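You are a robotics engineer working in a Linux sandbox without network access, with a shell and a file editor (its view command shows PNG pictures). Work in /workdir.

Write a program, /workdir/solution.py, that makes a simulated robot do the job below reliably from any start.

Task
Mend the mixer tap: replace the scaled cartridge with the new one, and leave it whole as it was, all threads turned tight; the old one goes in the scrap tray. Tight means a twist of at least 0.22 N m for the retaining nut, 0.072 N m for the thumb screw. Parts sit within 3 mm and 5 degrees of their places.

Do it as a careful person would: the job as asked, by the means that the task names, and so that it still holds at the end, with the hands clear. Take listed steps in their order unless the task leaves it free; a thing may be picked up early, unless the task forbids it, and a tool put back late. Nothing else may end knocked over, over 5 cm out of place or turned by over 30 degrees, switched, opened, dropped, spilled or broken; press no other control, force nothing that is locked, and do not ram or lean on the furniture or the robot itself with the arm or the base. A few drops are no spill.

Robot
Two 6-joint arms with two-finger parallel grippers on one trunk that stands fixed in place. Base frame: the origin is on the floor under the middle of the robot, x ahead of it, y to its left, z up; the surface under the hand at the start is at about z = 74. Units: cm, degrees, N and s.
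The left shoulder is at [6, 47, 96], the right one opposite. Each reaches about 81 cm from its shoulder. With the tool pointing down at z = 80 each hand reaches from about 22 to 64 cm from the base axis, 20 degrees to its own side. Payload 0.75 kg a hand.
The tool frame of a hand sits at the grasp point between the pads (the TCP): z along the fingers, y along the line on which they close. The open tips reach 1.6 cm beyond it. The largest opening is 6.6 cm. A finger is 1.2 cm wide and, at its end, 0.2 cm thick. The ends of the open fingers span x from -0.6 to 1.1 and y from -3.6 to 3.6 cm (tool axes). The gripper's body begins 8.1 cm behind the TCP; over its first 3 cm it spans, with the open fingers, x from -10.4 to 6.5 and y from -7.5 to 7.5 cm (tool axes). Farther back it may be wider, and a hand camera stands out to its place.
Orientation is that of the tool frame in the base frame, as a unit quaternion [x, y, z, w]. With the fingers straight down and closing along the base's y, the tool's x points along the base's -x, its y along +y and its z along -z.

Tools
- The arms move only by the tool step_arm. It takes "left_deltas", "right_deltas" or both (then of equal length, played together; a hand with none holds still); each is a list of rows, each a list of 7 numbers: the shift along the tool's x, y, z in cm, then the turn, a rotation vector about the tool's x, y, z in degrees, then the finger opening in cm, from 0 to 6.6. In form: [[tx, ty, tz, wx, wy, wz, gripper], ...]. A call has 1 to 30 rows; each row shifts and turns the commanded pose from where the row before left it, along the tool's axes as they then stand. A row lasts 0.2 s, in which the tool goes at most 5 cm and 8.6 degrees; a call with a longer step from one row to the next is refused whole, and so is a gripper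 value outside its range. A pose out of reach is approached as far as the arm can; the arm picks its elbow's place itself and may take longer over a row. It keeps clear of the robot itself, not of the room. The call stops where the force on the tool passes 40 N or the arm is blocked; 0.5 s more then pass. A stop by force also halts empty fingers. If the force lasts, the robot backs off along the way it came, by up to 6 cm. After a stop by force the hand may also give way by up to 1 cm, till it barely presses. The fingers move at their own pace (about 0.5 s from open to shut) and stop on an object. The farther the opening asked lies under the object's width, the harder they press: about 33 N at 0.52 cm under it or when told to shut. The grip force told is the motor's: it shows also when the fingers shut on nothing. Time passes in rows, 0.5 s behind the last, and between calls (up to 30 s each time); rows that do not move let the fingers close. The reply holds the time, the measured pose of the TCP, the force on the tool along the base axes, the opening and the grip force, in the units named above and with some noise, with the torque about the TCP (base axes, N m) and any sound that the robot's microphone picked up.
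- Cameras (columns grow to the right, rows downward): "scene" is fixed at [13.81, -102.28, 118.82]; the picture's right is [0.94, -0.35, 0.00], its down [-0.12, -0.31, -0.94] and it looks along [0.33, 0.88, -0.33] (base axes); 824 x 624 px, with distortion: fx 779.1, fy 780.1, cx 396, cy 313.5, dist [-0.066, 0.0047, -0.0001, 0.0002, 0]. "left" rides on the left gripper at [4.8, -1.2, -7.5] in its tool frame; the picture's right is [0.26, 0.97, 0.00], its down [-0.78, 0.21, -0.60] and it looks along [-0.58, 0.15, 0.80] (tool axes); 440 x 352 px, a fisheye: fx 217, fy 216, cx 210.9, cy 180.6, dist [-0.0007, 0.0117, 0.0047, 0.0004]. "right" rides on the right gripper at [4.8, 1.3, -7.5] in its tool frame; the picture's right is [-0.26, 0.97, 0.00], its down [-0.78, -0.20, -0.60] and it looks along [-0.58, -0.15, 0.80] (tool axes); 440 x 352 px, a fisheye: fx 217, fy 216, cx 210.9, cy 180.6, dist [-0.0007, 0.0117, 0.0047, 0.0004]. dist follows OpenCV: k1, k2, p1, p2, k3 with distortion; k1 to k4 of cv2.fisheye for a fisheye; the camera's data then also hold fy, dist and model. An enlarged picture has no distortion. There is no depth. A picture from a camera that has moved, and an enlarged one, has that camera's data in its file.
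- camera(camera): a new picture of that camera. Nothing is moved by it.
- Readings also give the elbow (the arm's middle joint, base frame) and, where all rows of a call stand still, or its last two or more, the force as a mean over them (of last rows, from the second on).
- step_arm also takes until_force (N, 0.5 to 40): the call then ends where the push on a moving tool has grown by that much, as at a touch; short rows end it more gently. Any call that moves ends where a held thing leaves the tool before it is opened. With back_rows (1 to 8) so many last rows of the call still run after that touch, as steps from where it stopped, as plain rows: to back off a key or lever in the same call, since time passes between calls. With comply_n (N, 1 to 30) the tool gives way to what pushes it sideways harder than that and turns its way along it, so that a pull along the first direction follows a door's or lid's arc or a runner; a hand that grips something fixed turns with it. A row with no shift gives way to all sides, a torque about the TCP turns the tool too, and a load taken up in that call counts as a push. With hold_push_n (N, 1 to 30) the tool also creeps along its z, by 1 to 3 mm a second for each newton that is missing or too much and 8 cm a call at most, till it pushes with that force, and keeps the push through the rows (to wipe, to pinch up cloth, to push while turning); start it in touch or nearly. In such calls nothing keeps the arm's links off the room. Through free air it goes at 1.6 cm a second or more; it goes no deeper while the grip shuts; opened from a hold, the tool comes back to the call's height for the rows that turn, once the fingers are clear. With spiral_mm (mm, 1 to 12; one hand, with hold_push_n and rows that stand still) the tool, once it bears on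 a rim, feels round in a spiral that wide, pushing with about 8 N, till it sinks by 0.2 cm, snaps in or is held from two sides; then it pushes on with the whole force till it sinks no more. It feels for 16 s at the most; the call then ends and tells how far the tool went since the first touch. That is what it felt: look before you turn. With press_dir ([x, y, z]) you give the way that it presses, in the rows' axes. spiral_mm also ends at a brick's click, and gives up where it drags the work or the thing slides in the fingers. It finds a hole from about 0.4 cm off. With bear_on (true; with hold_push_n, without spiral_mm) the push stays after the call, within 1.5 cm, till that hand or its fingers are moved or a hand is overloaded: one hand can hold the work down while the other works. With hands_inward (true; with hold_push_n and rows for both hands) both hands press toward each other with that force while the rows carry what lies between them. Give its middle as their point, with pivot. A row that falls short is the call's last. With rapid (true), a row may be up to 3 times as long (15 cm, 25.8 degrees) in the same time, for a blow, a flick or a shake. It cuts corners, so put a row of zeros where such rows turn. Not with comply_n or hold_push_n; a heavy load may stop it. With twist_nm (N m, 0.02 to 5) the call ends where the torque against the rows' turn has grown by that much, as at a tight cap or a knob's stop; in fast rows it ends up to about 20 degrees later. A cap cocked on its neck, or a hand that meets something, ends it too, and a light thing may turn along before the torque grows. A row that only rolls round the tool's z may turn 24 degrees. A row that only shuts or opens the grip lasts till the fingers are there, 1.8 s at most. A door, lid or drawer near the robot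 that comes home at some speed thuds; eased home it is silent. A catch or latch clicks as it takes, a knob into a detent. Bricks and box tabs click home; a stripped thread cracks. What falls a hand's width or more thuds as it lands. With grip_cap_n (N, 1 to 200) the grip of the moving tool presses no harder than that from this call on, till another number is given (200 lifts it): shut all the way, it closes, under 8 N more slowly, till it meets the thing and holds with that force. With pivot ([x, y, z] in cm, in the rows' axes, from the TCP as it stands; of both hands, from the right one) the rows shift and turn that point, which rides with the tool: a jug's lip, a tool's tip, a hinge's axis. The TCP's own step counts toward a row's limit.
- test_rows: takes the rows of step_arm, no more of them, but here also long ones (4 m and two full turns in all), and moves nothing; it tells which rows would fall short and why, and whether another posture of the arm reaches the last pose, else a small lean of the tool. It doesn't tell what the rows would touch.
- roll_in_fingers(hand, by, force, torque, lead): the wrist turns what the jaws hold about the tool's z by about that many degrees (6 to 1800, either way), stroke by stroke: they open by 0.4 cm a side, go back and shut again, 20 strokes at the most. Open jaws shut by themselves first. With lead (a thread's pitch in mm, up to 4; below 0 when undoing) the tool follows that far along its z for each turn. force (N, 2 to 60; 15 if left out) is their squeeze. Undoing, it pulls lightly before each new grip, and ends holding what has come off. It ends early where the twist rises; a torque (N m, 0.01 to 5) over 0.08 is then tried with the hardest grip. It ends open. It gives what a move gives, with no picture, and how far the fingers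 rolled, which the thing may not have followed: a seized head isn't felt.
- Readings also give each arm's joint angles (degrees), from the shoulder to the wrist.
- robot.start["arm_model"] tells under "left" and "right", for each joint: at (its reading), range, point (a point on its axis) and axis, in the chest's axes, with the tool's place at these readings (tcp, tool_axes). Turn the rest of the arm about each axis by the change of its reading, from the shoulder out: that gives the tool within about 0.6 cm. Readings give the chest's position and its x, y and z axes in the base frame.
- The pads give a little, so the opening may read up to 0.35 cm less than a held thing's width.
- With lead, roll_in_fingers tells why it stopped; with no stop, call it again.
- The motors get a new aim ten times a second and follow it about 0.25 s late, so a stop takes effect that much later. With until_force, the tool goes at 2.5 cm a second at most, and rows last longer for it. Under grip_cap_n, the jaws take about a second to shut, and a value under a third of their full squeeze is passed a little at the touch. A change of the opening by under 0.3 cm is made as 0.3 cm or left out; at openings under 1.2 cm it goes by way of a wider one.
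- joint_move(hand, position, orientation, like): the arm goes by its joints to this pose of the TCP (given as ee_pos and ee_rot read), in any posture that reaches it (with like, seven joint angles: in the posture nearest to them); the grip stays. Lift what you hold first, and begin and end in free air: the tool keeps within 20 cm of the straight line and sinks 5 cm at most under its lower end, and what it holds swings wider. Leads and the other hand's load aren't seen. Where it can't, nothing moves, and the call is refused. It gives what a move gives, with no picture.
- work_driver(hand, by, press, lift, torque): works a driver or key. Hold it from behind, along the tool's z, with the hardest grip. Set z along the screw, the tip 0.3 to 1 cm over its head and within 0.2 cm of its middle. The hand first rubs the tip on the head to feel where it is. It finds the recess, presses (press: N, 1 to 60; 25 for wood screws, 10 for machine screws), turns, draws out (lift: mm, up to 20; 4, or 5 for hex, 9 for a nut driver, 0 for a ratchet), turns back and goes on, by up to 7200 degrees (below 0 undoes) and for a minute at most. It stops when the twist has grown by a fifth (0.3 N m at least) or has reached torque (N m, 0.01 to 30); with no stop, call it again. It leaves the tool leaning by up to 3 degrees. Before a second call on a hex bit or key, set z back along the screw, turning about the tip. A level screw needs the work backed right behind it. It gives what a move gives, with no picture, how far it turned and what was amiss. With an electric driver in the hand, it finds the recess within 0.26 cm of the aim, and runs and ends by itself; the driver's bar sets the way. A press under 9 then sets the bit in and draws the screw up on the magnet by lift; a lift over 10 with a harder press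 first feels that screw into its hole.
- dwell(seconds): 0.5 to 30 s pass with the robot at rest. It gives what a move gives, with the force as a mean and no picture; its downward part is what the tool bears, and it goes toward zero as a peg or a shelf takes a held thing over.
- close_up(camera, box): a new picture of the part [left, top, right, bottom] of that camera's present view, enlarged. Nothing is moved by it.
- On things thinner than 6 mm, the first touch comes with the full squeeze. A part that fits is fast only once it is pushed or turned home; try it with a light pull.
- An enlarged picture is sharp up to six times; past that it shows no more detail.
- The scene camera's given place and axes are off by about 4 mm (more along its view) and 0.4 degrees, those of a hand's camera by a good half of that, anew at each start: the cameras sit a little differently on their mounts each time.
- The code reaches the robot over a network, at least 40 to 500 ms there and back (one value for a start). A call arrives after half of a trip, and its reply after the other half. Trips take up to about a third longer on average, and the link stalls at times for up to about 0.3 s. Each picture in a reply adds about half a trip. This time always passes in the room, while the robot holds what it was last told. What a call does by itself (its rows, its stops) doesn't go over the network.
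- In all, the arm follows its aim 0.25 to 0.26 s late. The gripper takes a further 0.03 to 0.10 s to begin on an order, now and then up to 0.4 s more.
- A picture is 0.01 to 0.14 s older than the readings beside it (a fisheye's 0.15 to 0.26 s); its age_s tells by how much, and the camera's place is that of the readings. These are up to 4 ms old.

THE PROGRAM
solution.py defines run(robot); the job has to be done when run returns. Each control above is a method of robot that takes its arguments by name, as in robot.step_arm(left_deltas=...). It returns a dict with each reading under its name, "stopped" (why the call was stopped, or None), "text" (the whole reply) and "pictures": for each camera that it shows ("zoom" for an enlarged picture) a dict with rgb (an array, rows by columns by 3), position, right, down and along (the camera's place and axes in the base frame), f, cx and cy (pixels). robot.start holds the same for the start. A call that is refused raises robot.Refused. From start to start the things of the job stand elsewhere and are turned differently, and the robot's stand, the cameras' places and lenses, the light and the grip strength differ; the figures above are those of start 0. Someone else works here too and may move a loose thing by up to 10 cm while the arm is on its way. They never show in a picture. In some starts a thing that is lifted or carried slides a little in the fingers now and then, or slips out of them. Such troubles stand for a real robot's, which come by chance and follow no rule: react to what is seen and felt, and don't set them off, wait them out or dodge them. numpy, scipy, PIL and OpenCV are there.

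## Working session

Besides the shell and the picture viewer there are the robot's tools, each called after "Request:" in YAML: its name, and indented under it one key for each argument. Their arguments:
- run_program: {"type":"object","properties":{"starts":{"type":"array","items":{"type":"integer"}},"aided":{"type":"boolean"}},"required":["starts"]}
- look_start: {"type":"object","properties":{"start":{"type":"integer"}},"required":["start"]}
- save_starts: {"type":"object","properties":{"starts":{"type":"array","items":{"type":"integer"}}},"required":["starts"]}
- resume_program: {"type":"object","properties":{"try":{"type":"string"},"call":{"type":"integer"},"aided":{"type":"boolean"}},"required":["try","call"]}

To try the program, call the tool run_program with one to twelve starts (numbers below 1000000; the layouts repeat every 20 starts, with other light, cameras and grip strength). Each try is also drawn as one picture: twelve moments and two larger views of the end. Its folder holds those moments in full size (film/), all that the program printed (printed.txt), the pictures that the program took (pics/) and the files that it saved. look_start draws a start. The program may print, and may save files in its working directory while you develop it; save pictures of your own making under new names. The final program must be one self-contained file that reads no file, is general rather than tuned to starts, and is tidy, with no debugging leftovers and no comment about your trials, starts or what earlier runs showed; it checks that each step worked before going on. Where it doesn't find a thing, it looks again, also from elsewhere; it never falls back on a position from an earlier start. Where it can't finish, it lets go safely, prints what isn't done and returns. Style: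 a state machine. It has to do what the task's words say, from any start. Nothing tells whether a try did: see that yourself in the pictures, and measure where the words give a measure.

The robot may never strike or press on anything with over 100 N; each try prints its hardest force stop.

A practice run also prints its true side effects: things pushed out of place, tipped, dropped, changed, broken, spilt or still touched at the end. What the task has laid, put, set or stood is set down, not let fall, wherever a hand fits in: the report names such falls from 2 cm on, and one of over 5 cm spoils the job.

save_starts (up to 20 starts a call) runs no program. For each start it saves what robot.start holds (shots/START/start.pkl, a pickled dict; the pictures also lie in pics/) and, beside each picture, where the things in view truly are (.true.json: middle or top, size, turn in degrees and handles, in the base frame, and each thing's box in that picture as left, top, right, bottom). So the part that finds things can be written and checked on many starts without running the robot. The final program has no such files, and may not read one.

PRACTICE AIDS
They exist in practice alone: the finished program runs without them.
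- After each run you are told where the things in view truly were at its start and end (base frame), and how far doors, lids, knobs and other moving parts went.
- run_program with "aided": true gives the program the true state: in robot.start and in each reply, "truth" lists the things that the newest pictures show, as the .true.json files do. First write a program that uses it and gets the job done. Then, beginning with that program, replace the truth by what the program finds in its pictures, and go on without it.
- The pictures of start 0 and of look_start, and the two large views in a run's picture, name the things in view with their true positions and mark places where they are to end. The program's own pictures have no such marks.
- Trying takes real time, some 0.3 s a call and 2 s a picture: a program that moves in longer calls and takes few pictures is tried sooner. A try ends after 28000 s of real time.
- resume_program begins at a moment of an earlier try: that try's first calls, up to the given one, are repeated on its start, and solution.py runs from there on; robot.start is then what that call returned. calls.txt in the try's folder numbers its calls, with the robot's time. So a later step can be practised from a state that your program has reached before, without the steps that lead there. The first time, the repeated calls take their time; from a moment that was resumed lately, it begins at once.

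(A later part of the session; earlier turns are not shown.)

```bash
cd /workdir/runs/038_start135; n=$(grep -n "STATE take_over" log.txt | head -1 | cut -d: -f1); sed -n "$((n-8)),$((n+34))p" log.txt | cut -c1-200; grep -n "fit scrap\|hunt" log.txt | head; c=$(sed -n "${n}p" log.txt | sed 's/\[\([0-9]*\).*/\1/'); sed -n "$c,$((c+30))p" calls_log.txt | cut -c1-200
```

```text
[251 405s] set_down right old
[253 412s]    fit old OK n 210 share 0.65 0.65 sur 0.6 [-0.    0.01  0.01 -0.04 -0.12  0.06]
[253 412s]    truth old [30.1, -2.4, 80.2] [76.9, 83.5] yaw -149.0 tilt 0 | belief [30.72 -1.83 76.79] yaw -148 tilt 0.4
[254 414s]   settle 6.65 0.25 -> True [-0.06 -0.14  0.22 -0.05 -0.25  0.36] elbow 77
[260 420s]   creep -1.8 3 -> False p[29.94 -1.71 80.58] F[-1.2 -3.5  1.9] Tz 0.05 q6 122.3 w 0.92 32.9  
[263 424s]    fit old OK n 311 share 0.81 0.82 sur 1.4 [-0.02 -0.03 -0.11 -0.03  0.11 -0.08]
[263 424s]    truth old [29.3, -2.4, 77.3] [74.0, 80.6] yaw -150.0 tilt 0 | belief [29.94 -1.75 73.99] yaw -149 tilt 0.0
[264 429s] == STATE resume [] 138 MB 00:20:04
[264 429s] == STATE take_over [] 138 MB 00:20:04
[267 436s]    fit tap OK n 100 share 0.96 sur 0.8 [ 1.04 -0.57  0.11 -0.3  -0.7  -0.7 ]
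[267 436s]    fit left OK n 57 share 0.89 sur 4.1 [ 0.15 -0.32 -0.26  0.82  0.18 -0.65]
[267 436s] approach left old -63.86
[267 436s]   choose_grip left old -63.86 -> [-58.7   0.    0. ] wt 5 room 4.0
[269 438s]    fit old OK n 319 share 0.82 0.82 sur 1.6 [ 0.04  0.06 -0.27 -0.2   0.71 -0.02]
[269 438s]    fit old OK n 319 share 0.83 0.83 sur 3.0 [  0.06   0.05  -0.27  -0.06   0.72 -14.99]
[269 438s]    fit old FAIL n 326 share 0.52 0.52 sur 2.1 [ 0.07  0.04 -0.25  0.3   0.71 -9.93]
[269 438s]    fit old FAIL n 296 share 0.48 0.49 sur 1.4 [ 0.08  0.02 -0.26  0.52  0.47  5.62]
[269 438s]    fit old FAIL n 314 share 0.51 0.50 sur 1.2 [ 0.09  0.   -0.26  0.63  0.31  1.72]
[269 438s]    fit old OK n 315 share 0.69 0.69 sur 2.6 [ 0.08 -0.02 -0.2   0.78  0.06 14.73]
[269 438s]    fit old OK n 315 share 0.69 0.70 sur 0.9 [ 0.07 -0.04 -0.2   0.77 -0.05 -0.23]
[269 438s]    fit old OK n 315 share 0.69 0.69 sur 2.7 [  0.06  -0.06  -0.19   0.76  -0.17 -15.15]
[269 438s]    fit old FAIL n 314 share 0.52 0.50 sur 1.3 [ 0.03 -0.07 -0.24  0.7  -0.24 -0.08]
[269 438s]    fit old FAIL n 318 share 0.51 0.52 sur 1.3 [ 0.01 -0.07 -0.23  0.63 -0.39 -1.21]
[269 438s]    fit old FAIL n 307 share 0.49 0.49 sur 1.2 [ 0.   -0.08 -0.23  0.42 -0.68 -2.4 ]
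[269 438s]    fit old OK n 320 share 0.83 0.82 sur 2.8 [-0.02 -0.06 -0.27  0.36 -0.67 14.91]
[269 438s]   choose_grip left old -63.86 -> [-58.7   0.    0. ] wt 5 room 4.0
[272 450s]   settle 1.6 -> False [ 0.08 -0.27  0.3  -0.08 -0.27  0.16] elbow 61
[272 450s] !! SETBACK the old does not let the fingers round it | truth {'mixer body': ([32.8, -17.9, 80.7], -102.0, 0), 'new cartridge': ([50.2, -55.1, 77.7], -83.0, 0), 'mixer lever': ([42.8, -44.6,
[272 450s] == STATE recover [] 138 MB 00:20:27
[284 463s]   creep 0.6 10 -> True p[29.97 -1.41 81.75] F[ 4.2 -8.6 -4.1] Tz 0.03 q6 4.6 w 4.2 0.1  
[285 465s] == STATE resume [] 138 MB 00:20:39
[285 465s] == STATE retrieve [] 138 MB 00:20:39
[289 476s]    fit old on its side FAIL n 160 share 0.24 0.24 sur 1.9 [ 0.22 -0.04  0.59 -2.19  0.66 -6.74]
[289 476s]    fit old on its side FAIL n 158 share 0.29 0.33 sur 1.8 [-0.42  0.03 -0.33  4.84 -1.01  7.88]
[289 476s]    fit old on its side FAIL n 143 share 0.21 0.20 sur 1.6 [ 0.28 -0.12  0.3   4.65  0.84 -5.57]
[289 476s]    fit old on its side FAIL n 158 share 0.12 0.05 sur 2.9 [-0.72 -0.51  0.36  9.25 -2.28  8.83]
[289 476s]    fit old OK n 324 share 0.83 0.83 sur 1.4 [-0.07  0.2  -0.45 -0.18 -0.    4.34]
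[289 476s]    fit old OK n 335 share 0.56 0.47 sur 0.8 [-0.18  0.07 -0.24  0.58  2.24  1.43]
[289 476s]    fit old OK n 337 share 0.57 0.57 sur 1.1 [ 0.08 -0.17 -0.36 -2.09 -2.13 -2.74]
[289 476s]    fit old OK n 321 share 0.58 0.55 sur 1.4 [ 0.2   0.26 -0.2  -1.93  2.4  -5.2 ]
[289 476s] identify old
[294 494s]    fit old on its side FAIL n 135 share 0.31 0.31 sur 0.7 [-0.01 -0.19 -0.01  3.72 -0.02  0.15]
[294 494s]    fit old on its side FAIL n 140 share 0.25 0.25 sur 3.0 [  0.68  -0.15  -0.02  -6.8    1.9  -12.48]
53:[16 42s] hunt left scrap
54:[18 46s]    fit scrap OK n 75 share 0.97 sur 0.7 [-0.23 -0.22 -0.45  0.41  0.25 -2.33]
55:[18 46s]    fit scrap OK n 76 share 0.68 0.71 sur 5.1 [-0.53  0.58 -6.73  0.46  9.68  8.31]
56:[18 46s]    fit scrap FAIL n 76 share 0.41 0.39 sur 1.9 [-0.   -0.3  -0.53  1.11 -1.9   8.69]
57:[18 46s]    fit scrap FAIL n 69 share 0.46 0.48 sur 1.5 [-0.12 -0.21 -0.61  0.65  1.54  6.66]
59:[19 51s] hunt right tray
264 429.4 step_arm {'right_deltas': (21, [-17.98, -27.64, -18.11, -1.28, 0.61, -58.39], 6.6)} -> [29.02, -36.47, 104.61] [5.1, 2.3, 1.8] [0.05, -0.12, 0.01] 6.6 0.0 
265 430.8 step_arm {'right_deltas': (3, [-0.37, 0.39, 1.11, 2.43, 1.33, 0.23], 6.6)} -> [29.15, -36.19, 103.84] [-1.2, -1.1, 1.3] [0.05, -0.11, 0.0] 6.6 0.1 
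266 435.6 step_arm {'left_deltas': (20, [-18.0, -31.58, 15.19, -0.45, 0.91, 64.04], 6.6)} -> [31.11, -2.91, 89.08] [-0.1, -1.0, 2.8] [0.1, 0.11, 0.0] 6.6 0.1 
267 435.6 close_up {'camera': 'left', 'box': [78, 49, 339, 308]} -> 
268 437.7 step_arm {'left_deltas': (4, [1.36, -1.09, 5.45, 1.14, -1.37, -4.48], 2.55)} -> [29.52, -2.43, 83.53] [-0.3, -1.6, 2.2] [0.12, 0.06, -0.03] 2.6 0.0 
269 437.7 close_up {'camera': 'left', 'box': [161, 69, 260, 167]} -> 
270 447.9 step_arm {'left_deltas': (6, [0.08, 0.11, 3.61, -1.13, 0.15, 0.5], 2.55)} -> [29.57, -2.5, 80.44] [-0.3, 0.5, 9.5] [0.12, 0.31, 0.03] 2.58 0.0 
271 448.9 step_arm {'left_deltas': (2, [-0.22, 0.11, 0.09, 0.02, -0.2, -0.13], 2.55)} -> [29.6, -2.6, 80.45] [-3.5, 7.8, 8.5] [0.09, 0.1, -0.07] 2.6 0.2 
272 450.0 step_arm {'left_deltas': (2, [0.46, 0.12, 0.74, -0.09, 1.08, -0.09], 2.55)} -> [29.66, -2.69, 80.42] [-3.2, 7.2, 14.0] [-0.13, 0.09, -0.05] 2.6 0.1 
273 450.8 step_arm {'right_deltas': (1, [0.0, 0.0, 0.0, 0.0, 0.0, 0.0], 6.6)} -> [29.09, -36.21, 103.69] [-1.3, -0.9, 0.8] [0.03, 0.0, -0.03] 6.6 0.0 
274 452.7 step_arm {'left_deltas': (1, [0.0, 0.0, 0.0, 0.0, 0.0, 0.0], 4.2)} -> [29.73, -2.69, 80.51] [-0.9, -0.8, 0.5] [-0.02, -0.02, -0.01] 4.2 0.1 
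275 453.7 step_arm {'left_deltas': (2, [-0.29, -0.02, -1.32, 0.11, -1.26, -0.01], 4.2)} -> [29.65, -2.4, 80.3] [1.5, -3.0, 1.1] [0.1, 0.13, 0.04] 4.2 0.0 
276 454.7 step_arm {'left_deltas': (2, [-0.05, -0.0, -0.37, 0.03, -0.32, -0.0], 4.2)} -> [29.65, -2.25, 80.13] [2.1, -6.7, -0.9] [0.14, -0.01, 0.01] 4.2 0.1 
277 455.7 step_arm {'left_deltas': (2, [-0.05, -0.0, -0.37, 0.03, -0.32, -0.0], 4.2)} -> [29.65, -2.25, 80.13] [2.3, -4.1, -1.1] [-0.1, 0.01, 0.03] 4.2 0.1 
278 456.8 step_arm {'left_deltas': (2, [-0.01, 0.0, -0.34, 0.02, -0.24, -0.0], 4.2)} -> [29.66, -2.17, 80.12] [3.4, -8.0, -2.8] [0.03, -0.05, 0.0] 4.2 0.1 
279 457.8 step_arm {'left_deltas': (2, [-0.01, -0.0, -0.34, 0.02, -0.24, 0.0], 4.2)} -> [29.66, -2.16, 80.33] [5.0, -11.3, -3.8] [0.03, 0.07, 0.03] 4.2 0.0 
280 458.8 step_arm {'left_deltas': (2, [0.0, -0.0, -0.2, 0.01, -0.14, 0.0], 4.2)} -> [29.62, -2.1, 80.44] [4.4, -11.1, -2.8] [0.1, 0.1, 0.0] 4.2 0.1 
281 459.8 step_arm {'left_deltas': (2, [0.0, -0.0, -0.2, 0.01, -0.14, 0.0], 4.2)} -> [29.58, -2.0, 80.5] [3.4, -6.9, -3.3] [-0.04, 0.0, -0.02] 4.2 0.0 
282 460.8 step_arm {'left_deltas': (2, [0.0, -0.0, -0.2, 0.01, -0.14, 0.0], 4.2)} -> [29.62, -2.07, 80.79] [4.5, -11.1, -2.7] [0.06, 0.04, 0.02] 4.2 0.1 
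283 461.8 step_arm {'left_deltas': (2, [0.0, -0.0, -0.2, 0.01, -0.14, 0.0], 4.2)} -> [29.61, -2.06, 81.01] [5.2, -10.5, -3.3] [0.09, 0.03, 0.01] 4.2 0.1 
284 462.8 step_arm {'left_deltas': (2, [0.0, -0.0, -0.14, 0.01, -0.1, 0.0], 4.2)} -> [29.6, -2.06, 81.18] [4.2, -8.6, -4.1] [-0.14, -0.04, 0.03] 4.2 0.1 
285 465.3 step_arm {'left_deltas': (9, [-0.3, 0.01, -6.23, 0.02, -0.29, -0.02], 4.2)} -> [29.58, -1.92, 87.2] [1.3, -1.8, -4.3] [-0.13, -0.09, -0.03] 4.2 0.1 
286 470.4 step_arm {'left_deltas': (21, [18.32, 29.98, -16.47, -0.55, 0.69, -58.65], 6.6)} -> [30.12, 34.51, 103.77] [3.4, -2.7, 1.3] [0.03, -0.15, 0.01] 6.6 0.1 
287 471.7 step_arm {'right_deltas': (3, [0.13, -0.07, -0.86, -1.43, -1.52, 0.45], 6.6)} -> [28.93, -36.06, 104.1] [3.6, 2.8, 1.5] [-0.11, 0.16, -0.03] 6.6 0.1 
288 476.4 step_arm {'left_deltas': (19, [-17.15, -30.82, 10.45, -1.73, 0.44, 64.26], 6.6)} -> [29.2, -2.56, 92.54] [4.3, -10.8, 1.5] [0.19, 0.03, -0.01] 6.6 0.1 
289 476.4 close_up {'camera': 'left', 'box': [128, 7, 294, 169]} -> 
290 485.1 step_arm {'right_deltas': (2, [-0.47, 0.03, 0.35, 0.56, 1.24, -0.56], 6.6)} -> [29.23, -36.12, 103.89] [-5.0, -1.5, -2.8] [0.03, -0.16, -0.03] 6.6 0.1 
291 488.4 step_arm {'left_deltas': (13, [4.33, 2.8, 5.23, 1.28, -1.08, 59.08], 6.6)} -> [32.48, 2.12, 88.75] [0.6, 0.0, 2.6] [0.16, 0.03, -0.01] 6.6 0.1 
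292 488.4 close_up {'camera': 'left', 'box': [122, 55, 278, 212]} -> 
293 493.7 step_arm {'left_deltas': (21, [-1.02, -7.17, 0.46, -0.73, 1.07, -119.63], 6.6)} -> [24.79, -2.32, 88.03] [-0.9, 1.4, 0.8] [-0.03, -0.01, -0.04] 6.6 0.1 
294 493.7 close_up {'camera': 'left', 'box': [118, 53, 275, 211]} -> 
```

```bash
cd /workdir/dev; wc -l src/*; cat src/70_job.py
```

```text
   15 src/00_head.py
  105 src/10_geometry.py
  110 src/20_belief.py
  264 src/30_shapes.py
  210 src/40_vision.py
  192 src/50_arm.py
  147 src/60_sight.py
  912 src/70_job.py
 1955 total


# ---------------------------------------------------------------- the job

class Setback(Exception):
    """A step did not work."""
    cost = 5


class NotFound(Setback):
    """A thing was looked for everywhere, in vain."""
    cost = 30


class Thread(NamedTuple):
    turns: int           # from where it catches to its seat
    pitch: float
    pace: float          # degrees a row for running it in
    snug: float          # rise of the twist that tells that it is home
    step: float          # degrees at a time for tightening it
    steps: int           # over so many of those the twist is read
    tight: float         # the mean twist that leaves it well over the one asked for

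    @property
    def length(self):
        return self.turns * self.pitch


class Part(NamedTuple):
    seat: float          # height of its foot over the table when it is fitted
    depth: float         # how far it slides on from the first touch to its seat
    hold: float          # height of the TCP over its foot
    width: float         # opening of the fingers on it
    rolls: tuple = ()    # headings of the hand against its own; any, if none is given
    thread: Thread = None
    press: float = 0     # opening of the fingertips that press it on, if it snaps on
    room: float = 1.6    # how much wider the fingers open to get round it
    spare: float = 0     # how much higher it can be held, where there is no room beside it
    righted: str = None  # what a fallen part becomes when it is turned up by a quarter turn or less


def fallen(hold, width, righted, spare=0):
    return Part(0, 0, hold, width, (-90, 90), spare=spare, righted=righted)


FALLEN = {
    "old on its side": fallen(2.45, 2.3, None, 0.7),
    "new on its side": fallen(2.45, 2.3, "new", 0.7),
    "nut on its head": fallen(1.8, 4.6, "nut on edge"),
    "nut on edge": fallen(3.35, 4.6, "nut"),
    "dome on its head": fallen(2.8, 5.16, "dome on edge"),
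    "dome on edge": fallen(3.65, 5.16, "dome"),
    "cover on its head": fallen(1.75, 2.3, "cover on edge"),
    "cover on edge": fallen(2.2, 2.3, "cover"),
    "lever on its back": fallen(2.3, 4.0, "lever on end"),
    "lever on end": fallen(2.7, 4.0, "lever"),
    "screw on its head": fallen(1.8, 1.45, "screw on its side"),
    "screw on its side": fallen(1.8, 1.45, "screw"),
    "screw aslant": fallen(1.9, 1.45, "screw"),
    "screw on its tip": fallen(2.8, 1.45, "screw"),
}
UNSTEADY = ("screw", "lever on end")    # no part comes to rest like that by itself
CARTRIDGE = Part(10.4, 3.0, 6.7, 0.95, (90, 0, 180, -90))
PARTS = FALLEN | {
    "old": CARTRIDGE,
    "new": CARTRIDGE,
    "nut": Part(12.5, 1.4, 1.9, 4.6, thread=Thread(3, 0.2, 5.5, 0.1, 2.5, 3, 0.4)),
    "dome": Part(12.4, 1.7, 1.9, 5.16, press=3.1),
    "lever": Part(15.2, 1.8, 2.0, 4.0, (90,), spare=1.15),
    "screw": Part(17.5, 1.0, 1.85, 1.45, thread=Thread(4, 0.075, 11, 0.06, 4.0, 8, 0.09), room=1.25),
    "cover": Part(17.5, 0.9, 1.9, 2.3, press=0.6),
}
AS_FOUND = ["old", "nut", "dome", "lever", "screw", "cover"]
MENDED = ["new"] + AS_FOUND[1:]
HOLDER = 1.3
SEATED = np.array([0.02, 0.02, 0.03, 0.2, 0.2, 1.5])


def rests(part):
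    """The names of the ways in which a part can come to rest."""
    return [name for name in PARTS if name.split()[0] == part]


class Grip(NamedTuple):
    roll: float          # heading of the hand
    lean: float = 0      # toward its camera
    rise: float = 0      # over the part's usual hold


class Cell:
    """The two arms among the things on the table: where they may go, and how they find, take and set down a thing."""
    HIGH = 102.0
    SAG = np.array([0.3, 0.3, 0.3, 1.5, 1.5, 1.0])    # how differently the wrist may give when the hand leans

    def __init__(self, robot):
        self.belief = Belief()
        self.sight = Sight(self.belief)
        self.right, self.left = Arm(robot, self.belief, "right"), Arm(robot, self.belief, "left")
        self.stack = list(AS_FOUND)
        self.aside = {"new"}
        self.grip = Grip(0)
        self.flaws = 0      # how many reasons there are not to fit the held part as it is held
        self.proud = 0.0    # how far the top part stands over its seat
        self.swings = itertools.cycle((70, -70, 0))

    def pose(self, name):
        return self.belief.pose(name)

    def held(self, arm):
        return next((name for name in self.sight.things if self.belief.parent[name] == arm.side), None)

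    def found(self, part):
        return next((name for name in rests(part) if name in self.sight.things), None)

    def safe_height(self, arm, way, near=11):
        """How high the TCP has to be to pass over everything near the points of a way."""
        name, height = self.held(arm), TABLE_Z
        hang = 1.6 if name is None else apply(self.belief.local[name], SHAPES[name].corners)[:, 2].max() + (name == "screw")
        for other in self.sight.things - {name}:
            corners = apply(self.pose(other), SHAPES[other].corners)
            gaps = np.linalg.norm(corners[:, None, :2] - way, axis=-1).min(axis=1)
            height = max(height, *(corners[:, 2] + 1.5 + np.select([gaps < near, gaps < near + 4], [max(hang, 1.6), -5], -99)))
        return height

    def travel(self, arm, target):
        """Goes up, across with the hand upright, and down."""
        start = arm.pose
        way = np.linspace(start[:2, 3], target[:2, 3], 30)
        height = max(start[2, 3], target[2, 3], self.safe_height(arm, way, 20 if leans(start) or leans(target) else 11))
        ends = [shift(z=height - pose[2, 3]) @ pose for pose in (start, target)]
        upright = [hand_at(pose[:3, 3], heading(pose @ DOWN)) if leans(pose) else pose for pose in ends]
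        poses = [start]
        for pose in (ends[0], *upright, ends[1]):
            if norm(to_twist(invert(poses[-1]) @ pose) * [1, 1, 1, 0.2, 0.2, 0.2]) > 0.3:
                poses += arm.line(pose, poses[-1])
        arm.follow(poses[1:] + arm.line(target, poses[-1]), rest=1)
        self.belief.loosen(arm.side, self.SAG * leans(target))
        self.check_move(arm)

    def forget(self, name):
        """Keeps only the last place of a thing, so that it is looked for anew."""
        self.sight.things.discard(name)
        self.belief.put(name.split()[0], None, self.pose(name), np.zeros(6))

    def missing(self, name, what="is not where it was"):
        if name not in self.stack:
            self.forget(name)
        return Setback(f"the {name} {what}")

    def check_move(self, arm):
        name = self.held(arm)
        if name and arm.width < PARTS[name].width - 0.45:
            raise self.missing(name, "left the fingers")
        if arm.stopped:
            raise Setback(f"the {arm.side} arm was stopped: {arm.stopped}")

    def confirm(self, arm, *names, also=()):
        if not self.sight.look(arm, *names, also=also):
            raise self.missing(names[0])

    def back_off(self, arm):
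        """Gets a hand straight up out of whatever it was doing."""
        if self.held(arm) is None:
            arm.grip(min(arm.OPEN, arm.width + 1.6))
        if arm.pose[2, 3] < self.HIGH - 4:
            arm.creep(0.6, 10)
            self.withdraw(arm, 6)

    def park(self, arm):
        arm.opening = arm.opening if self.held(arm) else arm.OPEN
        self.travel(arm, hand_at((30, 0.75 * arm.chain.shoulder[1], self.HIGH + 2), 0))

    def view_from(self, arm, point, height, roll, back=0.0):
        """Brings the camera over a point, with the TCP at that height if that is safe; an empty hand stands `back` from it."""
        arm.opening, back = (arm.opening, 0.0) if self.held(arm) else (arm.OPEN, back)
        pose = hand_at((*point[:2], height), roll) @ shift(x=0.2 * (height - point[2]) - 4 + back)
        self.travel(arm, shift(z=max(0.0, self.safe_height(arm, pose[None, :2, 3]) - height)) @ pose)

    def arm_for(self, name, place):
        """The arm that is to go for a part at a place, with the other one out of its way."""
        arms = (self.left, self.right) if name in rests("old") else (self.right, self.left)
        arm, other = sorted(arms, key=lambda arm: max(2.5, arm.lack(hand_at((*place[:2, 3], 84), 0))))
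        self.park(other)
        return arm

    def vantages(self, ground):
        """Places to look at, from the origin of `ground` outward, each with a swing for the hand."""
        yield ground, 0
        for offset in ((0, 0), *ring(13, 6), *ring(25, 10)):
            spot = shift(*offset) @ ground
            inward = np.clip(spot[0, 3], NEAR_X + 6, FAR_X - 7) - spot[0, 3]
            if abs(inward) < 8 and self.outlying(spot[:3, 3]) < 14:
                yield shift(inward) @ spot, next(self.swings)

    def hunt(self, arm, ground, name):
        for spot, swing in self.vantages(ground):
            if spot is ground or arm.lack(hand_at(spot[:3, 3] + (0, 0, 20), 0)) < 4:
                self.view_from(arm, spot[:3, 3], 100, arm.bearing(spot) + swing)
                if self.sight.search(arm, arm.picture(), spot, 24, name):
                    return
        raise NotFound(f"the {name} was not found")

    def outlying(self, point):
        """How far a point lies outside the ground between the tap and the trays, which is sure to be table."""
        feet = [apply(self.pose(name), SHAPES[name].corners)[:, :2] for name in ("tray", "scrap")]
        sides = ConvexHull(np.vstack([*feet, apply(self.pose("tap"), SHAPES["plate"].corners)[:, :2]])).equations
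        return max(sides @ (*point[:2], 1))

    def last_place(self, name, level):
        return shift(*self.pose(name)[:2, 3], TABLE_Z + level) @ turn(z=heading(self.pose(name)))

    def find_tray(self):
        """Finds the parts tray, the screw's holder in one of its corners, and the parts that have been put aside in it."""
        arm, sight = self.right, self.sight
        places = {name: self.belief.pose(name, "holder") for name in self.aside & sight.things}
        sight.things -= {"holder", *places}
        self.hunt(arm, self.last_place("tray", 0), "tray")

        def trial(angle):
            sight.enter("holder", "tray", turn(z=angle) @ shift(8.5, 8.5, FLOOR), sight.STANDING * [0.2, 0.2, 1, 1, 1, 1])
            for name, place in places.items():
                sight.enter(name, "holder", place, SEATED * 2 if name == "screw" else sight.STANDING * [0.5, 0.5, 1, 1, 1, 2])
            return sight.fit(arm, view, "holder")
        for swing in (60, -60, 140, 0):
            view = sight.enlarge(arm, "tray")
            if sight.best([partial(trial, angle) for angle in (0, 90, 180, 270)], 0.55):
                break
            self.view_from(arm, self.pose("tray")[:3, 3], 94, arm.bearing(self.pose("tray")) + swing)
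        else:
            raise self.missing("tray", "shows no holder")
        for name in ("holder", *places):
            self.belief.attach(name, None, np.zeros(6))
        if "new" in self.aside - sight.things:
            sight.search(arm, view, self.pose("tray") @ shift(z=FLOOR), 17, "new")

    def lies_on(self, name, base):
        return np.all(np.abs(self.belief.pose(name, base)[:2, 3]) < SHAPES[base].corners[:, :2].max(axis=0))

    def find_part(self, part):
        """Finds a part that has been moved or dropped, however it has come to rest."""
        if part in self.aside:
            self.aside.remove(part)
            self.view_from(self.right, self.pose("tray")[:3, 3], 98, self.right.bearing(self.pose("tray")))
            self.confirm(self.right, "tray")
        for spot, swing in self.vantages(self.last_place(part, FLOOR / 2)):
            arm = self.arm_for(part, spot)
            self.view_from(arm, spot[:3, 3], 94, arm.bearing(spot) + swing)
            if self.sight.search_part([(arm, self.sight.around(arm, spot[:3, 3], 10))], spot, 14, part) and self.identify(part):
                return
        raise NotFound(f"the {part} was not found")

    def identify(self, part):
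        """Makes out how a part rests, in pictures from two sides, and tells whether it is truly there."""
        name, size, looks = self.found(part), np.ptp(SHAPES[part].corners, axis=0).max(), []
        place = self.last_place(name, FLOOR * any(self.lies_on(name, base) for base in ("tray", "scrap", "tap")))
        arm, point = self.arm_for(part, place), place[:3, 3]
        ground = shift(*point) @ turn(z=arm.bearing(place) + 180)
        self.forget(name)
        for swing in (-60, 60, 150, 0, -140):
            self.view_from(arm, point, 89, arm.bearing(place) + swing, 6)
            view = self.sight.around(arm, point, 2.5 + size)
            if looks and self.sight.search_part([(arm, view), *looks], ground, 2.5 + size / 2, part):
                if part != "old" and self.found(part) == part and self.lies_on(part, "tray"):
                    self.aside.add(part)
                return True
            looks = [(self.sight.remember(arm), view)]
        return False

    def find_seated(self, name, base, seat):
        """Looks whether a lost part has dropped onto the tap or the holder."""
        arm, part, angle = self.right, PARTS[name], heading(self.belief.pose(name, base))
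        point = self.pose(base)[:3, 3] + (0, 0, seat)
        least = 0.75 if name in ("nut", "cover") else 0.58    # what lies under these two looks much like them

        def trial(height):
            self.sight.enter(name, base, shift(z=seat + height) @ turn(z=angle), [0.12, 0.12, 0.4, 3, 3, 8])
            return self.sight.fit(arm, view, name)
        for swing in (50, -50):
            self.view_from(arm, point, point[2] + part.depth + part.hold + 3, arm.bearing(self.pose(base)) + swing, 3)
            self.confirm(arm, base)
            view = self.sight.around(arm, point + (0, 0, part.hold - 1.5), 4 + 4 * (name == "lever"))
            heights = [self.belief.pose(name, base)[2, 3] - seat] if self.found(name) else np.arange(0, part.depth + 0.5, 0.7)
            if not self.sight.best([partial(trial, height) for height in heights], least):
                self.forget(name)
                return False
        return True

    # ------------------------------------------------------------ the tap

    def seat(self, name):
        self.sight.enter(name, "tap", shift(z=PARTS[name].seat), SEATED)

    def top(self):
        """What can be seen at the top of the tap."""
        shown = self.stack[-1:] + ["lever"] * (self.stack[-1:] in (["screw"], ["cover"]))
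        return shown + ["neck"] * (len(self.stack) < 2)

    def find_tap(self, first_view=None):
        arm, sight = self.right, self.sight
        ground = self.last_place("tap", 0) if first_view is None else shift(40, -10, TABLE_Z)
        sight.things -= {"tap", "neck", *self.stack}
        if first_view is None or not sight.search(arm, first_view, ground, 24, "plate"):
            self.hunt(arm, ground, "plate")
< truncated lines 314-573 >
...z=1.2) @ self.grip_as_turned(arm, name), 1.6)
        arm.roll(last_joint - arm.joints[5])
        self.check_move(arm)
        self.belief.loosen("tap", [0.04, 0.04, 0, 0, 0, 0.3])
        self.sight.look(arm, "tap", name)
        self.close_on(arm, name)

    def stroke(self, arm, name, angle, **options):
        before = arm.joints[5]
        arm.roll(np.clip(before + angle, -arm.SWING, arm.SWING) - before, **options)
        self.proud -= PARTS[name].thread.pitch * (arm.joints[5] - before) / 360

    def unscrew(self, arm, name):
        """Undoes the gripped part, stroke by stroke, until a light pull lifts it."""
        thread = PARTS[name].thread
        for _ in range(2 * thread.turns + 2):
            self.stroke(arm, name, -360)
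            self.check_move(arm)
            if self.proud > thread.length + thread.pitch / 8:
                self.belief.local[name] = shift(z=PARTS[name].seat + thread.length)
                self.belief.loosen(name, [0.03, 0.03, 0.1, 0.5, 0.5, 0])
                if self.pull(arm, name, 6):
                    return
            self.regrip(arm, name, arm.SWING)
        raise Setback(f"the {name} does not come off")

    def screw_in(self, arm, name):
        """Runs the gripped part down its thread, stroke by stroke, and tightens it."""
        thread = PARTS[name].thread
        for _ in range(2 * thread.turns + 6):
            arm.send([[0, 0, 0.12, 0, 0, 0]])
            angle = 360 * self.proud / thread.pitch + 30 if self.proud > 0 else 120
            self.stroke(arm, name, angle, step=thread.pace, twist_nm=thread.snug)
            if self.proud < thread.pitch / 12 and self.tighten(arm, name):
                return
            self.regrip(arm, name, -arm.SWING)
        raise Setback(f"the {name} does not get tight")

    def tighten(self, arm, name):
        """Turns a part on in small steps, reading the twist at rest after each, and tells whether it got tight."""
        thread, twists = PARTS[name].thread, []
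        self.regrip(arm, name, min(arm.joints[5], 100))
        for count in range(1, 17):
            arm.send([[0, 0, 0, 0, 0, thread.step], np.zeros(6), np.zeros(6)])
            twists.append(arm.torque[2])
            if count >= thread.steps and np.mean(twists[-thread.steps:]) > thread.tight:
                return True
            if count > 8 and np.mean(twists[-4:]) < 0.5 * thread.tight:
                break
        return False

    def press_home(self, arm, name):
        """Presses a part on from above with the fingertips, until it is heard to snap."""
        top = self.pose(name)[:3, 3] + (0, 0, SHAPES[name].corners[:, 2].max() + 1.6)
        touch = hand_at(top, heading(arm.pose @ DOWN)) @ shift(x=-0.35)
        arm.go(shift(z=1.2) @ touch, pace=0.8)
        arm.settle(shift(z=0.9) @ touch, 1.6, 0.25)
        arm.grip(PARTS[name].press)
        if arm.width > PARTS[name].press + 0.3:
            raise Setback(f"the fingertips catch the {name}")
        arm.settle(shift(z=0.7) @ touch, 1.6, 0.08)
        if arm.creep(-1.6, 4, touch, 1.6):
            raise Setback(f"the fingertips do not meet the {name}")
        for force in (12, 20, 26, 31):
            arm.press(force)
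            if arm.heard.rfind("snap") > arm.heard.rfind("pop"):
                return
        raise Setback(f"the {name} does not snap on")

    def inspect(self, arm, name):
        """Checks, from other sides too if need be, that the last part sits in its place."""
        for swing in (50, -50, None):
            if self.sight.look(arm, name, also=["new"] * (name in ("nut", "dome"))):
                return
            if swing:
                self.travel(arm, self.over_tap(PARTS[name].seat + PARTS[name].hold + 4.5, swing))
                self.sight.look(arm, "tap")
        self.stack.pop()
        raise self.missing(name, "is not in its place")

    def lever_angle(self, arm):
        """Measures how far the lever, which has some play on its stem, is turned from the spout."""
        self.belief.loosen("lever", [0, 0, 0, 0, 0, 3])
        self.travel(arm, hand_at(self.pose("tap")[:3, 3] + (0, 0, 23), heading(self.pose("tap")) + 90))
        self.confirm(arm, "tap", "lever")
        if not self.sight.look(arm, "lever"):
            raise Setback("the lever was not made out")
        return heading(self.belief.pose("lever", "tap"))


class Job:
    """The state machine: each state does one step, checks it, and names the next."""
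    PATIENCE = 140    # a step costs 1 of it, a setback more

    def __init__(self, robot):
        self.cell = Cell(robot)
        self.calibrated = self.scrapped = self.loose = False
        self.patience = self.PATIENCE

    def run(self):
        state = self.survey
        while state:
            state = self.attempt(state)

    def attempt(self, state):
        try:
            return state()
        except Setback as setback:
            print(f"{state.__name__}: {setback}")
            self.patience -= setback.cost
            return self.recover

    def recover(self):
        cell = self.cell
        for arm in (cell.right, cell.left):
            cell.back_off(arm)
        return self.resume

    def resume(self):
        """Finds what has gone missing, and goes on from where things stand."""
        cell = self.cell
        self.patience -= 1
        if self.patience < 0:
            return self.give_up
        if "tap" not in cell.sight.things:
            cell.park(cell.left)
            cell.find_tap()
        if not self.calibrated:
            return self.calibrate
        if not {"tray", "holder", "scrap"} <= cell.sight.things:
            return self.survey_trays
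        if self.lost():
            return self.retrieve
        if cell.held(cell.left) in rests("old"):
            return self.scrap
        if cell.held(cell.left) or cell.held(cell.right) in rests("old"):
            return self.hand_over
        if cell.held(cell.right):
            return self.put_aside if cell.flaws or "old" in cell.stack else self.fit
        if self.fallen():
            return self.stand_up
        if self.loose:
            return self.fasten
        if cell.proud or "old" in cell.stack:
            return self.take_off
        return self.take_over if not self.scrapped else self.straighten if cell.stack == MENDED else self.fetch

    def lost(self):
        return [part for part in MENDED + ["old"] * (not self.scrapped) if not self.cell.found(part)]

    def fallen(self):
        return [name for name, part in FALLEN.items() if part.righted and name in self.cell.sight.things]

    def take(self, name, roll=None):
        """Picks a loose part up, with the other arm if its own does not reach it, and tells which arm has it."""
        cell, place = self.cell, self.cell.pose(name)
        arm = cell.arm_for(name, place)
        if arm is cell.left:
            cell.view_from(arm, place[:3, 3] + (0, 0, 6), 90, arm.bearing(place))
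            cell.sight.look(arm, "tap", arm.side)
        cell.pick_up(arm, name, arm.bearing(place) if roll is None else roll)
        return arm

    def retrieve(self):
        cell, part = self.cell, self.lost()[0]
        cell.park(cell.left)
        next_up = (MENDED if self.scrapped else AS_FOUND)[len(cell.stack):][:1]
        if [part] == next_up and cell.lies_on(part, "tap") and cell.find_seated(part, "tap", PARTS[part].seat):
            cell.stack.append(part)
            cell.proud = max(0.01, cell.belief.pose(part, "tap")[2, 3] - PARTS[part].seat)
        elif part == "screw" and cell.find_seated(part, "holder", HOLDER):
            cell.belief.attach(part, None, np.zeros(6))
            cell.aside.add(part)
        else:
            cell.find_part(part)
            self.scrapped |= part == "old" and cell.lies_on(cell.found(part), "scrap")
            cell.park(cell.left)
        return self.resume

    def stand_up(self):
        """Takes a fallen part with the hand leaning, so that leaning the other way turns it up.

        Where the hand has no room to lean, it only moves the part to a place where it has.
        """
        cell, name = self.cell, self.fallen()[0]
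        if self.take(name, heading(cell.pose(name)) - 90) is cell.right and cell.can_right(name, cell.belief.local[name]):
            cell.regard_as(cell.right, name, PARTS[name].righted)
        return self.resume

    def survey(self):
        cell, arm = self.cell, self.cell.right
        cell.belief.put("tray", None, shift(40, -42, TABLE_Z) @ turn(z=-90), np.ones(6))
        cell.belief.put("new", "tray", np.eye(4), np.ones(6))
        cell.belief.put("scrap", None, shift(38, 20, TABLE_Z), np.ones(6))
        cell.belief.put("tap", None, shift(40, -10, TABLE_Z), np.ones(6))
        cell.sight.search(arm, arm.lens, cell.pose("tray"), 22, "tray")
        cell.park(cell.left)
        cell.find_tap(arm.lens)
        return self.calibrate

    def calibrate(self):
        self.cell.calibrate()
        self.calibrated = True
        return self.survey_trays

    def survey_trays(self):
        cell = self.cell
        if "scrap" not in cell.sight.things:
            cell.hunt(cell.left, cell.last_place("scrap", 0), "scrap")
            cell.park(cell.left)
        if not {"tray", "holder"} <= cell.sight.things:
            cell.find_tray()
        return self.resume

    def take_off(self):
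        cell, arm = self.cell, self.cell.right
        name, part = cell.stack[-1], PARTS[cell.stack[-1]]
        cell.approach(arm, name, arm.bearing(cell.pose("tap")) - arm.SWING + 8 if part.thread else heading(cell.pose("tap")) + 90)
        cell.close_on(arm, name)
        if part.thread and cell.proud < part.thread.length + 0.4:
            cell.unscrew(arm, name)
        elif not cell.pull(arm, name, 15):
            raise Setback(f"the {name} does not come off")
        cell.stack.pop()
        cell.proud = 0.0
        cell.lift(arm, name, part.depth + 0.7)
        return self.resume

    def put_aside(self):
        cell, arm = self.cell, self.cell.right
        name = cell.held(arm)
        if name == "screw" and cell.flaws < 2:
            _, roll = cell.free_place(arm, name, [cell.pose("holder")[:3, 3] + (0, 0, HOLDER + 1)], [-90])
            cell.mount(arm, name, "holder", HOLDER, roll, 0.0)
            cell.let_go(arm, name)
            cell.aside.add(name)
            cell.withdraw(arm, 3)
            cell.confirm(arm, name)
        elif name == "screw":
            cell.put_in(arm, name, "tray")
            cell.identify(name)
        else:
            cell.put_in(arm, name, "tray")
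            cell.aside |= {name} - set(FALLEN)
        return self.resume

    def hand_over(self):
        """Only the left arm reaches the scrap tray, and only the right one the parts tray: a part is set down between them."""
        cell = self.cell
        giver, taker = (cell.right, cell.left) if cell.held(cell.right) else (cell.left, cell.right)
        name = cell.held(giver)

        def lack(arm, point):
            return arm.lack(hand_at(point + (0, 0, 10), 0))

        def merit(point):
            return -0.5 * max(-2, cell.outlying(point)) - 3 * max(0, lack(taker, point))
        grid = [np.array([x, y, TABLE_Z]) for x in np.arange(NEAR_X + 3, FAR_X - 6) for y in range(-12, 13)]
        points = [point for point in grid if lack(giver, point) < 0 and lack(taker, point) < 2 and cell.outlying(point) < 1.5]
        if not points:
            raise Setback("there is no place that both arms reach")
        rolls = taker.bearing(shift(35, 0)) + np.array([0] if name in rests("old") else [0, -90, 90])
        cell.set_down(giver, name, cell.upright(name, *cell.free_place(giver, name, points, rolls, merit)))
        cell.park(giver)
        return self.resume

    def take_over(self):
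        self.take(self.cell.found("old"))
        return self.resume

    def scrap(self):
        cell, arm = self.cell, self.cell.left
        cell.put_in(arm, cell.held(arm), "scrap")
        self.scrapped = True
        cell.park(arm)
        return self.resume

    def fetch(self):
        name = MENDED[len(self.cell.stack)]
        self.take(name, 0 if PARTS[name].rolls else -90)
        return self.resume

    def fit(self):
        cell, arm = self.cell, self.cell.right
        name, tap = cell.held(arm), cell.pose("tap")
        part = PARTS[name]
        roll = arm.bearing(tap) if part.thread else heading(tap) + 90
        arm.heard = ""
        cell.mount(arm, name, "tap", part.seat, roll, part.thread.length if part.thread else 0.15 * bool(part.press))
        cell.belief.attach(name, "tap", np.zeros(6))
        cell.stack.append(name)
        cell.proud, self.loose = part.thread.length if part.thread else 0.0, True
        return self.fasten

    def fasten(self):
        cell, arm = self.cell, self.cell.right
        name = cell.stack[-1]
        part = PARTS[name]
        cell.seat(name)
        if arm.opening > 0:
            cell.approach(arm, name, arm.bearing(cell.pose("tap")))
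            cell.close_on(arm, name)
        if part.thread:
            cell.screw_in(arm, name)
        arm.grip(cell.opening_for(name))
        if part.press:
            cell.press_home(arm, name)
        cell.proud, self.loose = 0.0, False
        cell.withdraw(arm, 1.5 if part.press else 3.5)
        arm.grip(cell.opening_for(name))
        cell.inspect(arm, name)
        return self.resume

    def straighten(self):
        cell, arm = self.cell, self.cell.right
        for _ in range(3):
            angle = cell.lever_angle(arm)
            if abs(angle) < 2.5:
                return self.finish
            cell.approach(arm, "lever", heading(arm.pose @ DOWN))
            cell.close_on(arm, "lever")
            arm.roll(angle, 2)
            arm.grip(cell.opening_for("lever"))
            cell.belief.local["lever"] = cell.belief.local["lever"] @ turn(z=-angle)
            cell.withdraw(arm, 3.5)
        if abs(cell.lever_angle(arm)) > 4:
            raise Setback("the lever does not stay in line with the spout")
        return self.finish

    def finish(self):
        for arm in (self.cell.right, self.cell.left):
            self.cell.park(arm)

    def give_up(self):
        """Sets down what the hands hold, gets them clear, and tells what is left to do."""
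        cell = self.cell
        for arm, place in ((cell.right, "tray"), (cell.left, "scrap")):
            with contextlib.suppress(Setback):
                cell.back_off(arm)
                if cell.held(arm):
                    cell.put_in(arm, cell.held(arm), place)
            with contextlib.suppress(Setback):
                cell.park(arm)
        done = [name for name in cell.stack[:len(cell.stack) - (self.loose or cell.proud > 0)] if "old" not in cell.stack]
        print("Not done:", *["the old cartridge is not in the scrap tray;"] * (not self.scrapped),
              "not fitted:", ", ".join(name for name in MENDED if name not in done))


def run(robot):
    Job(robot).run()
```

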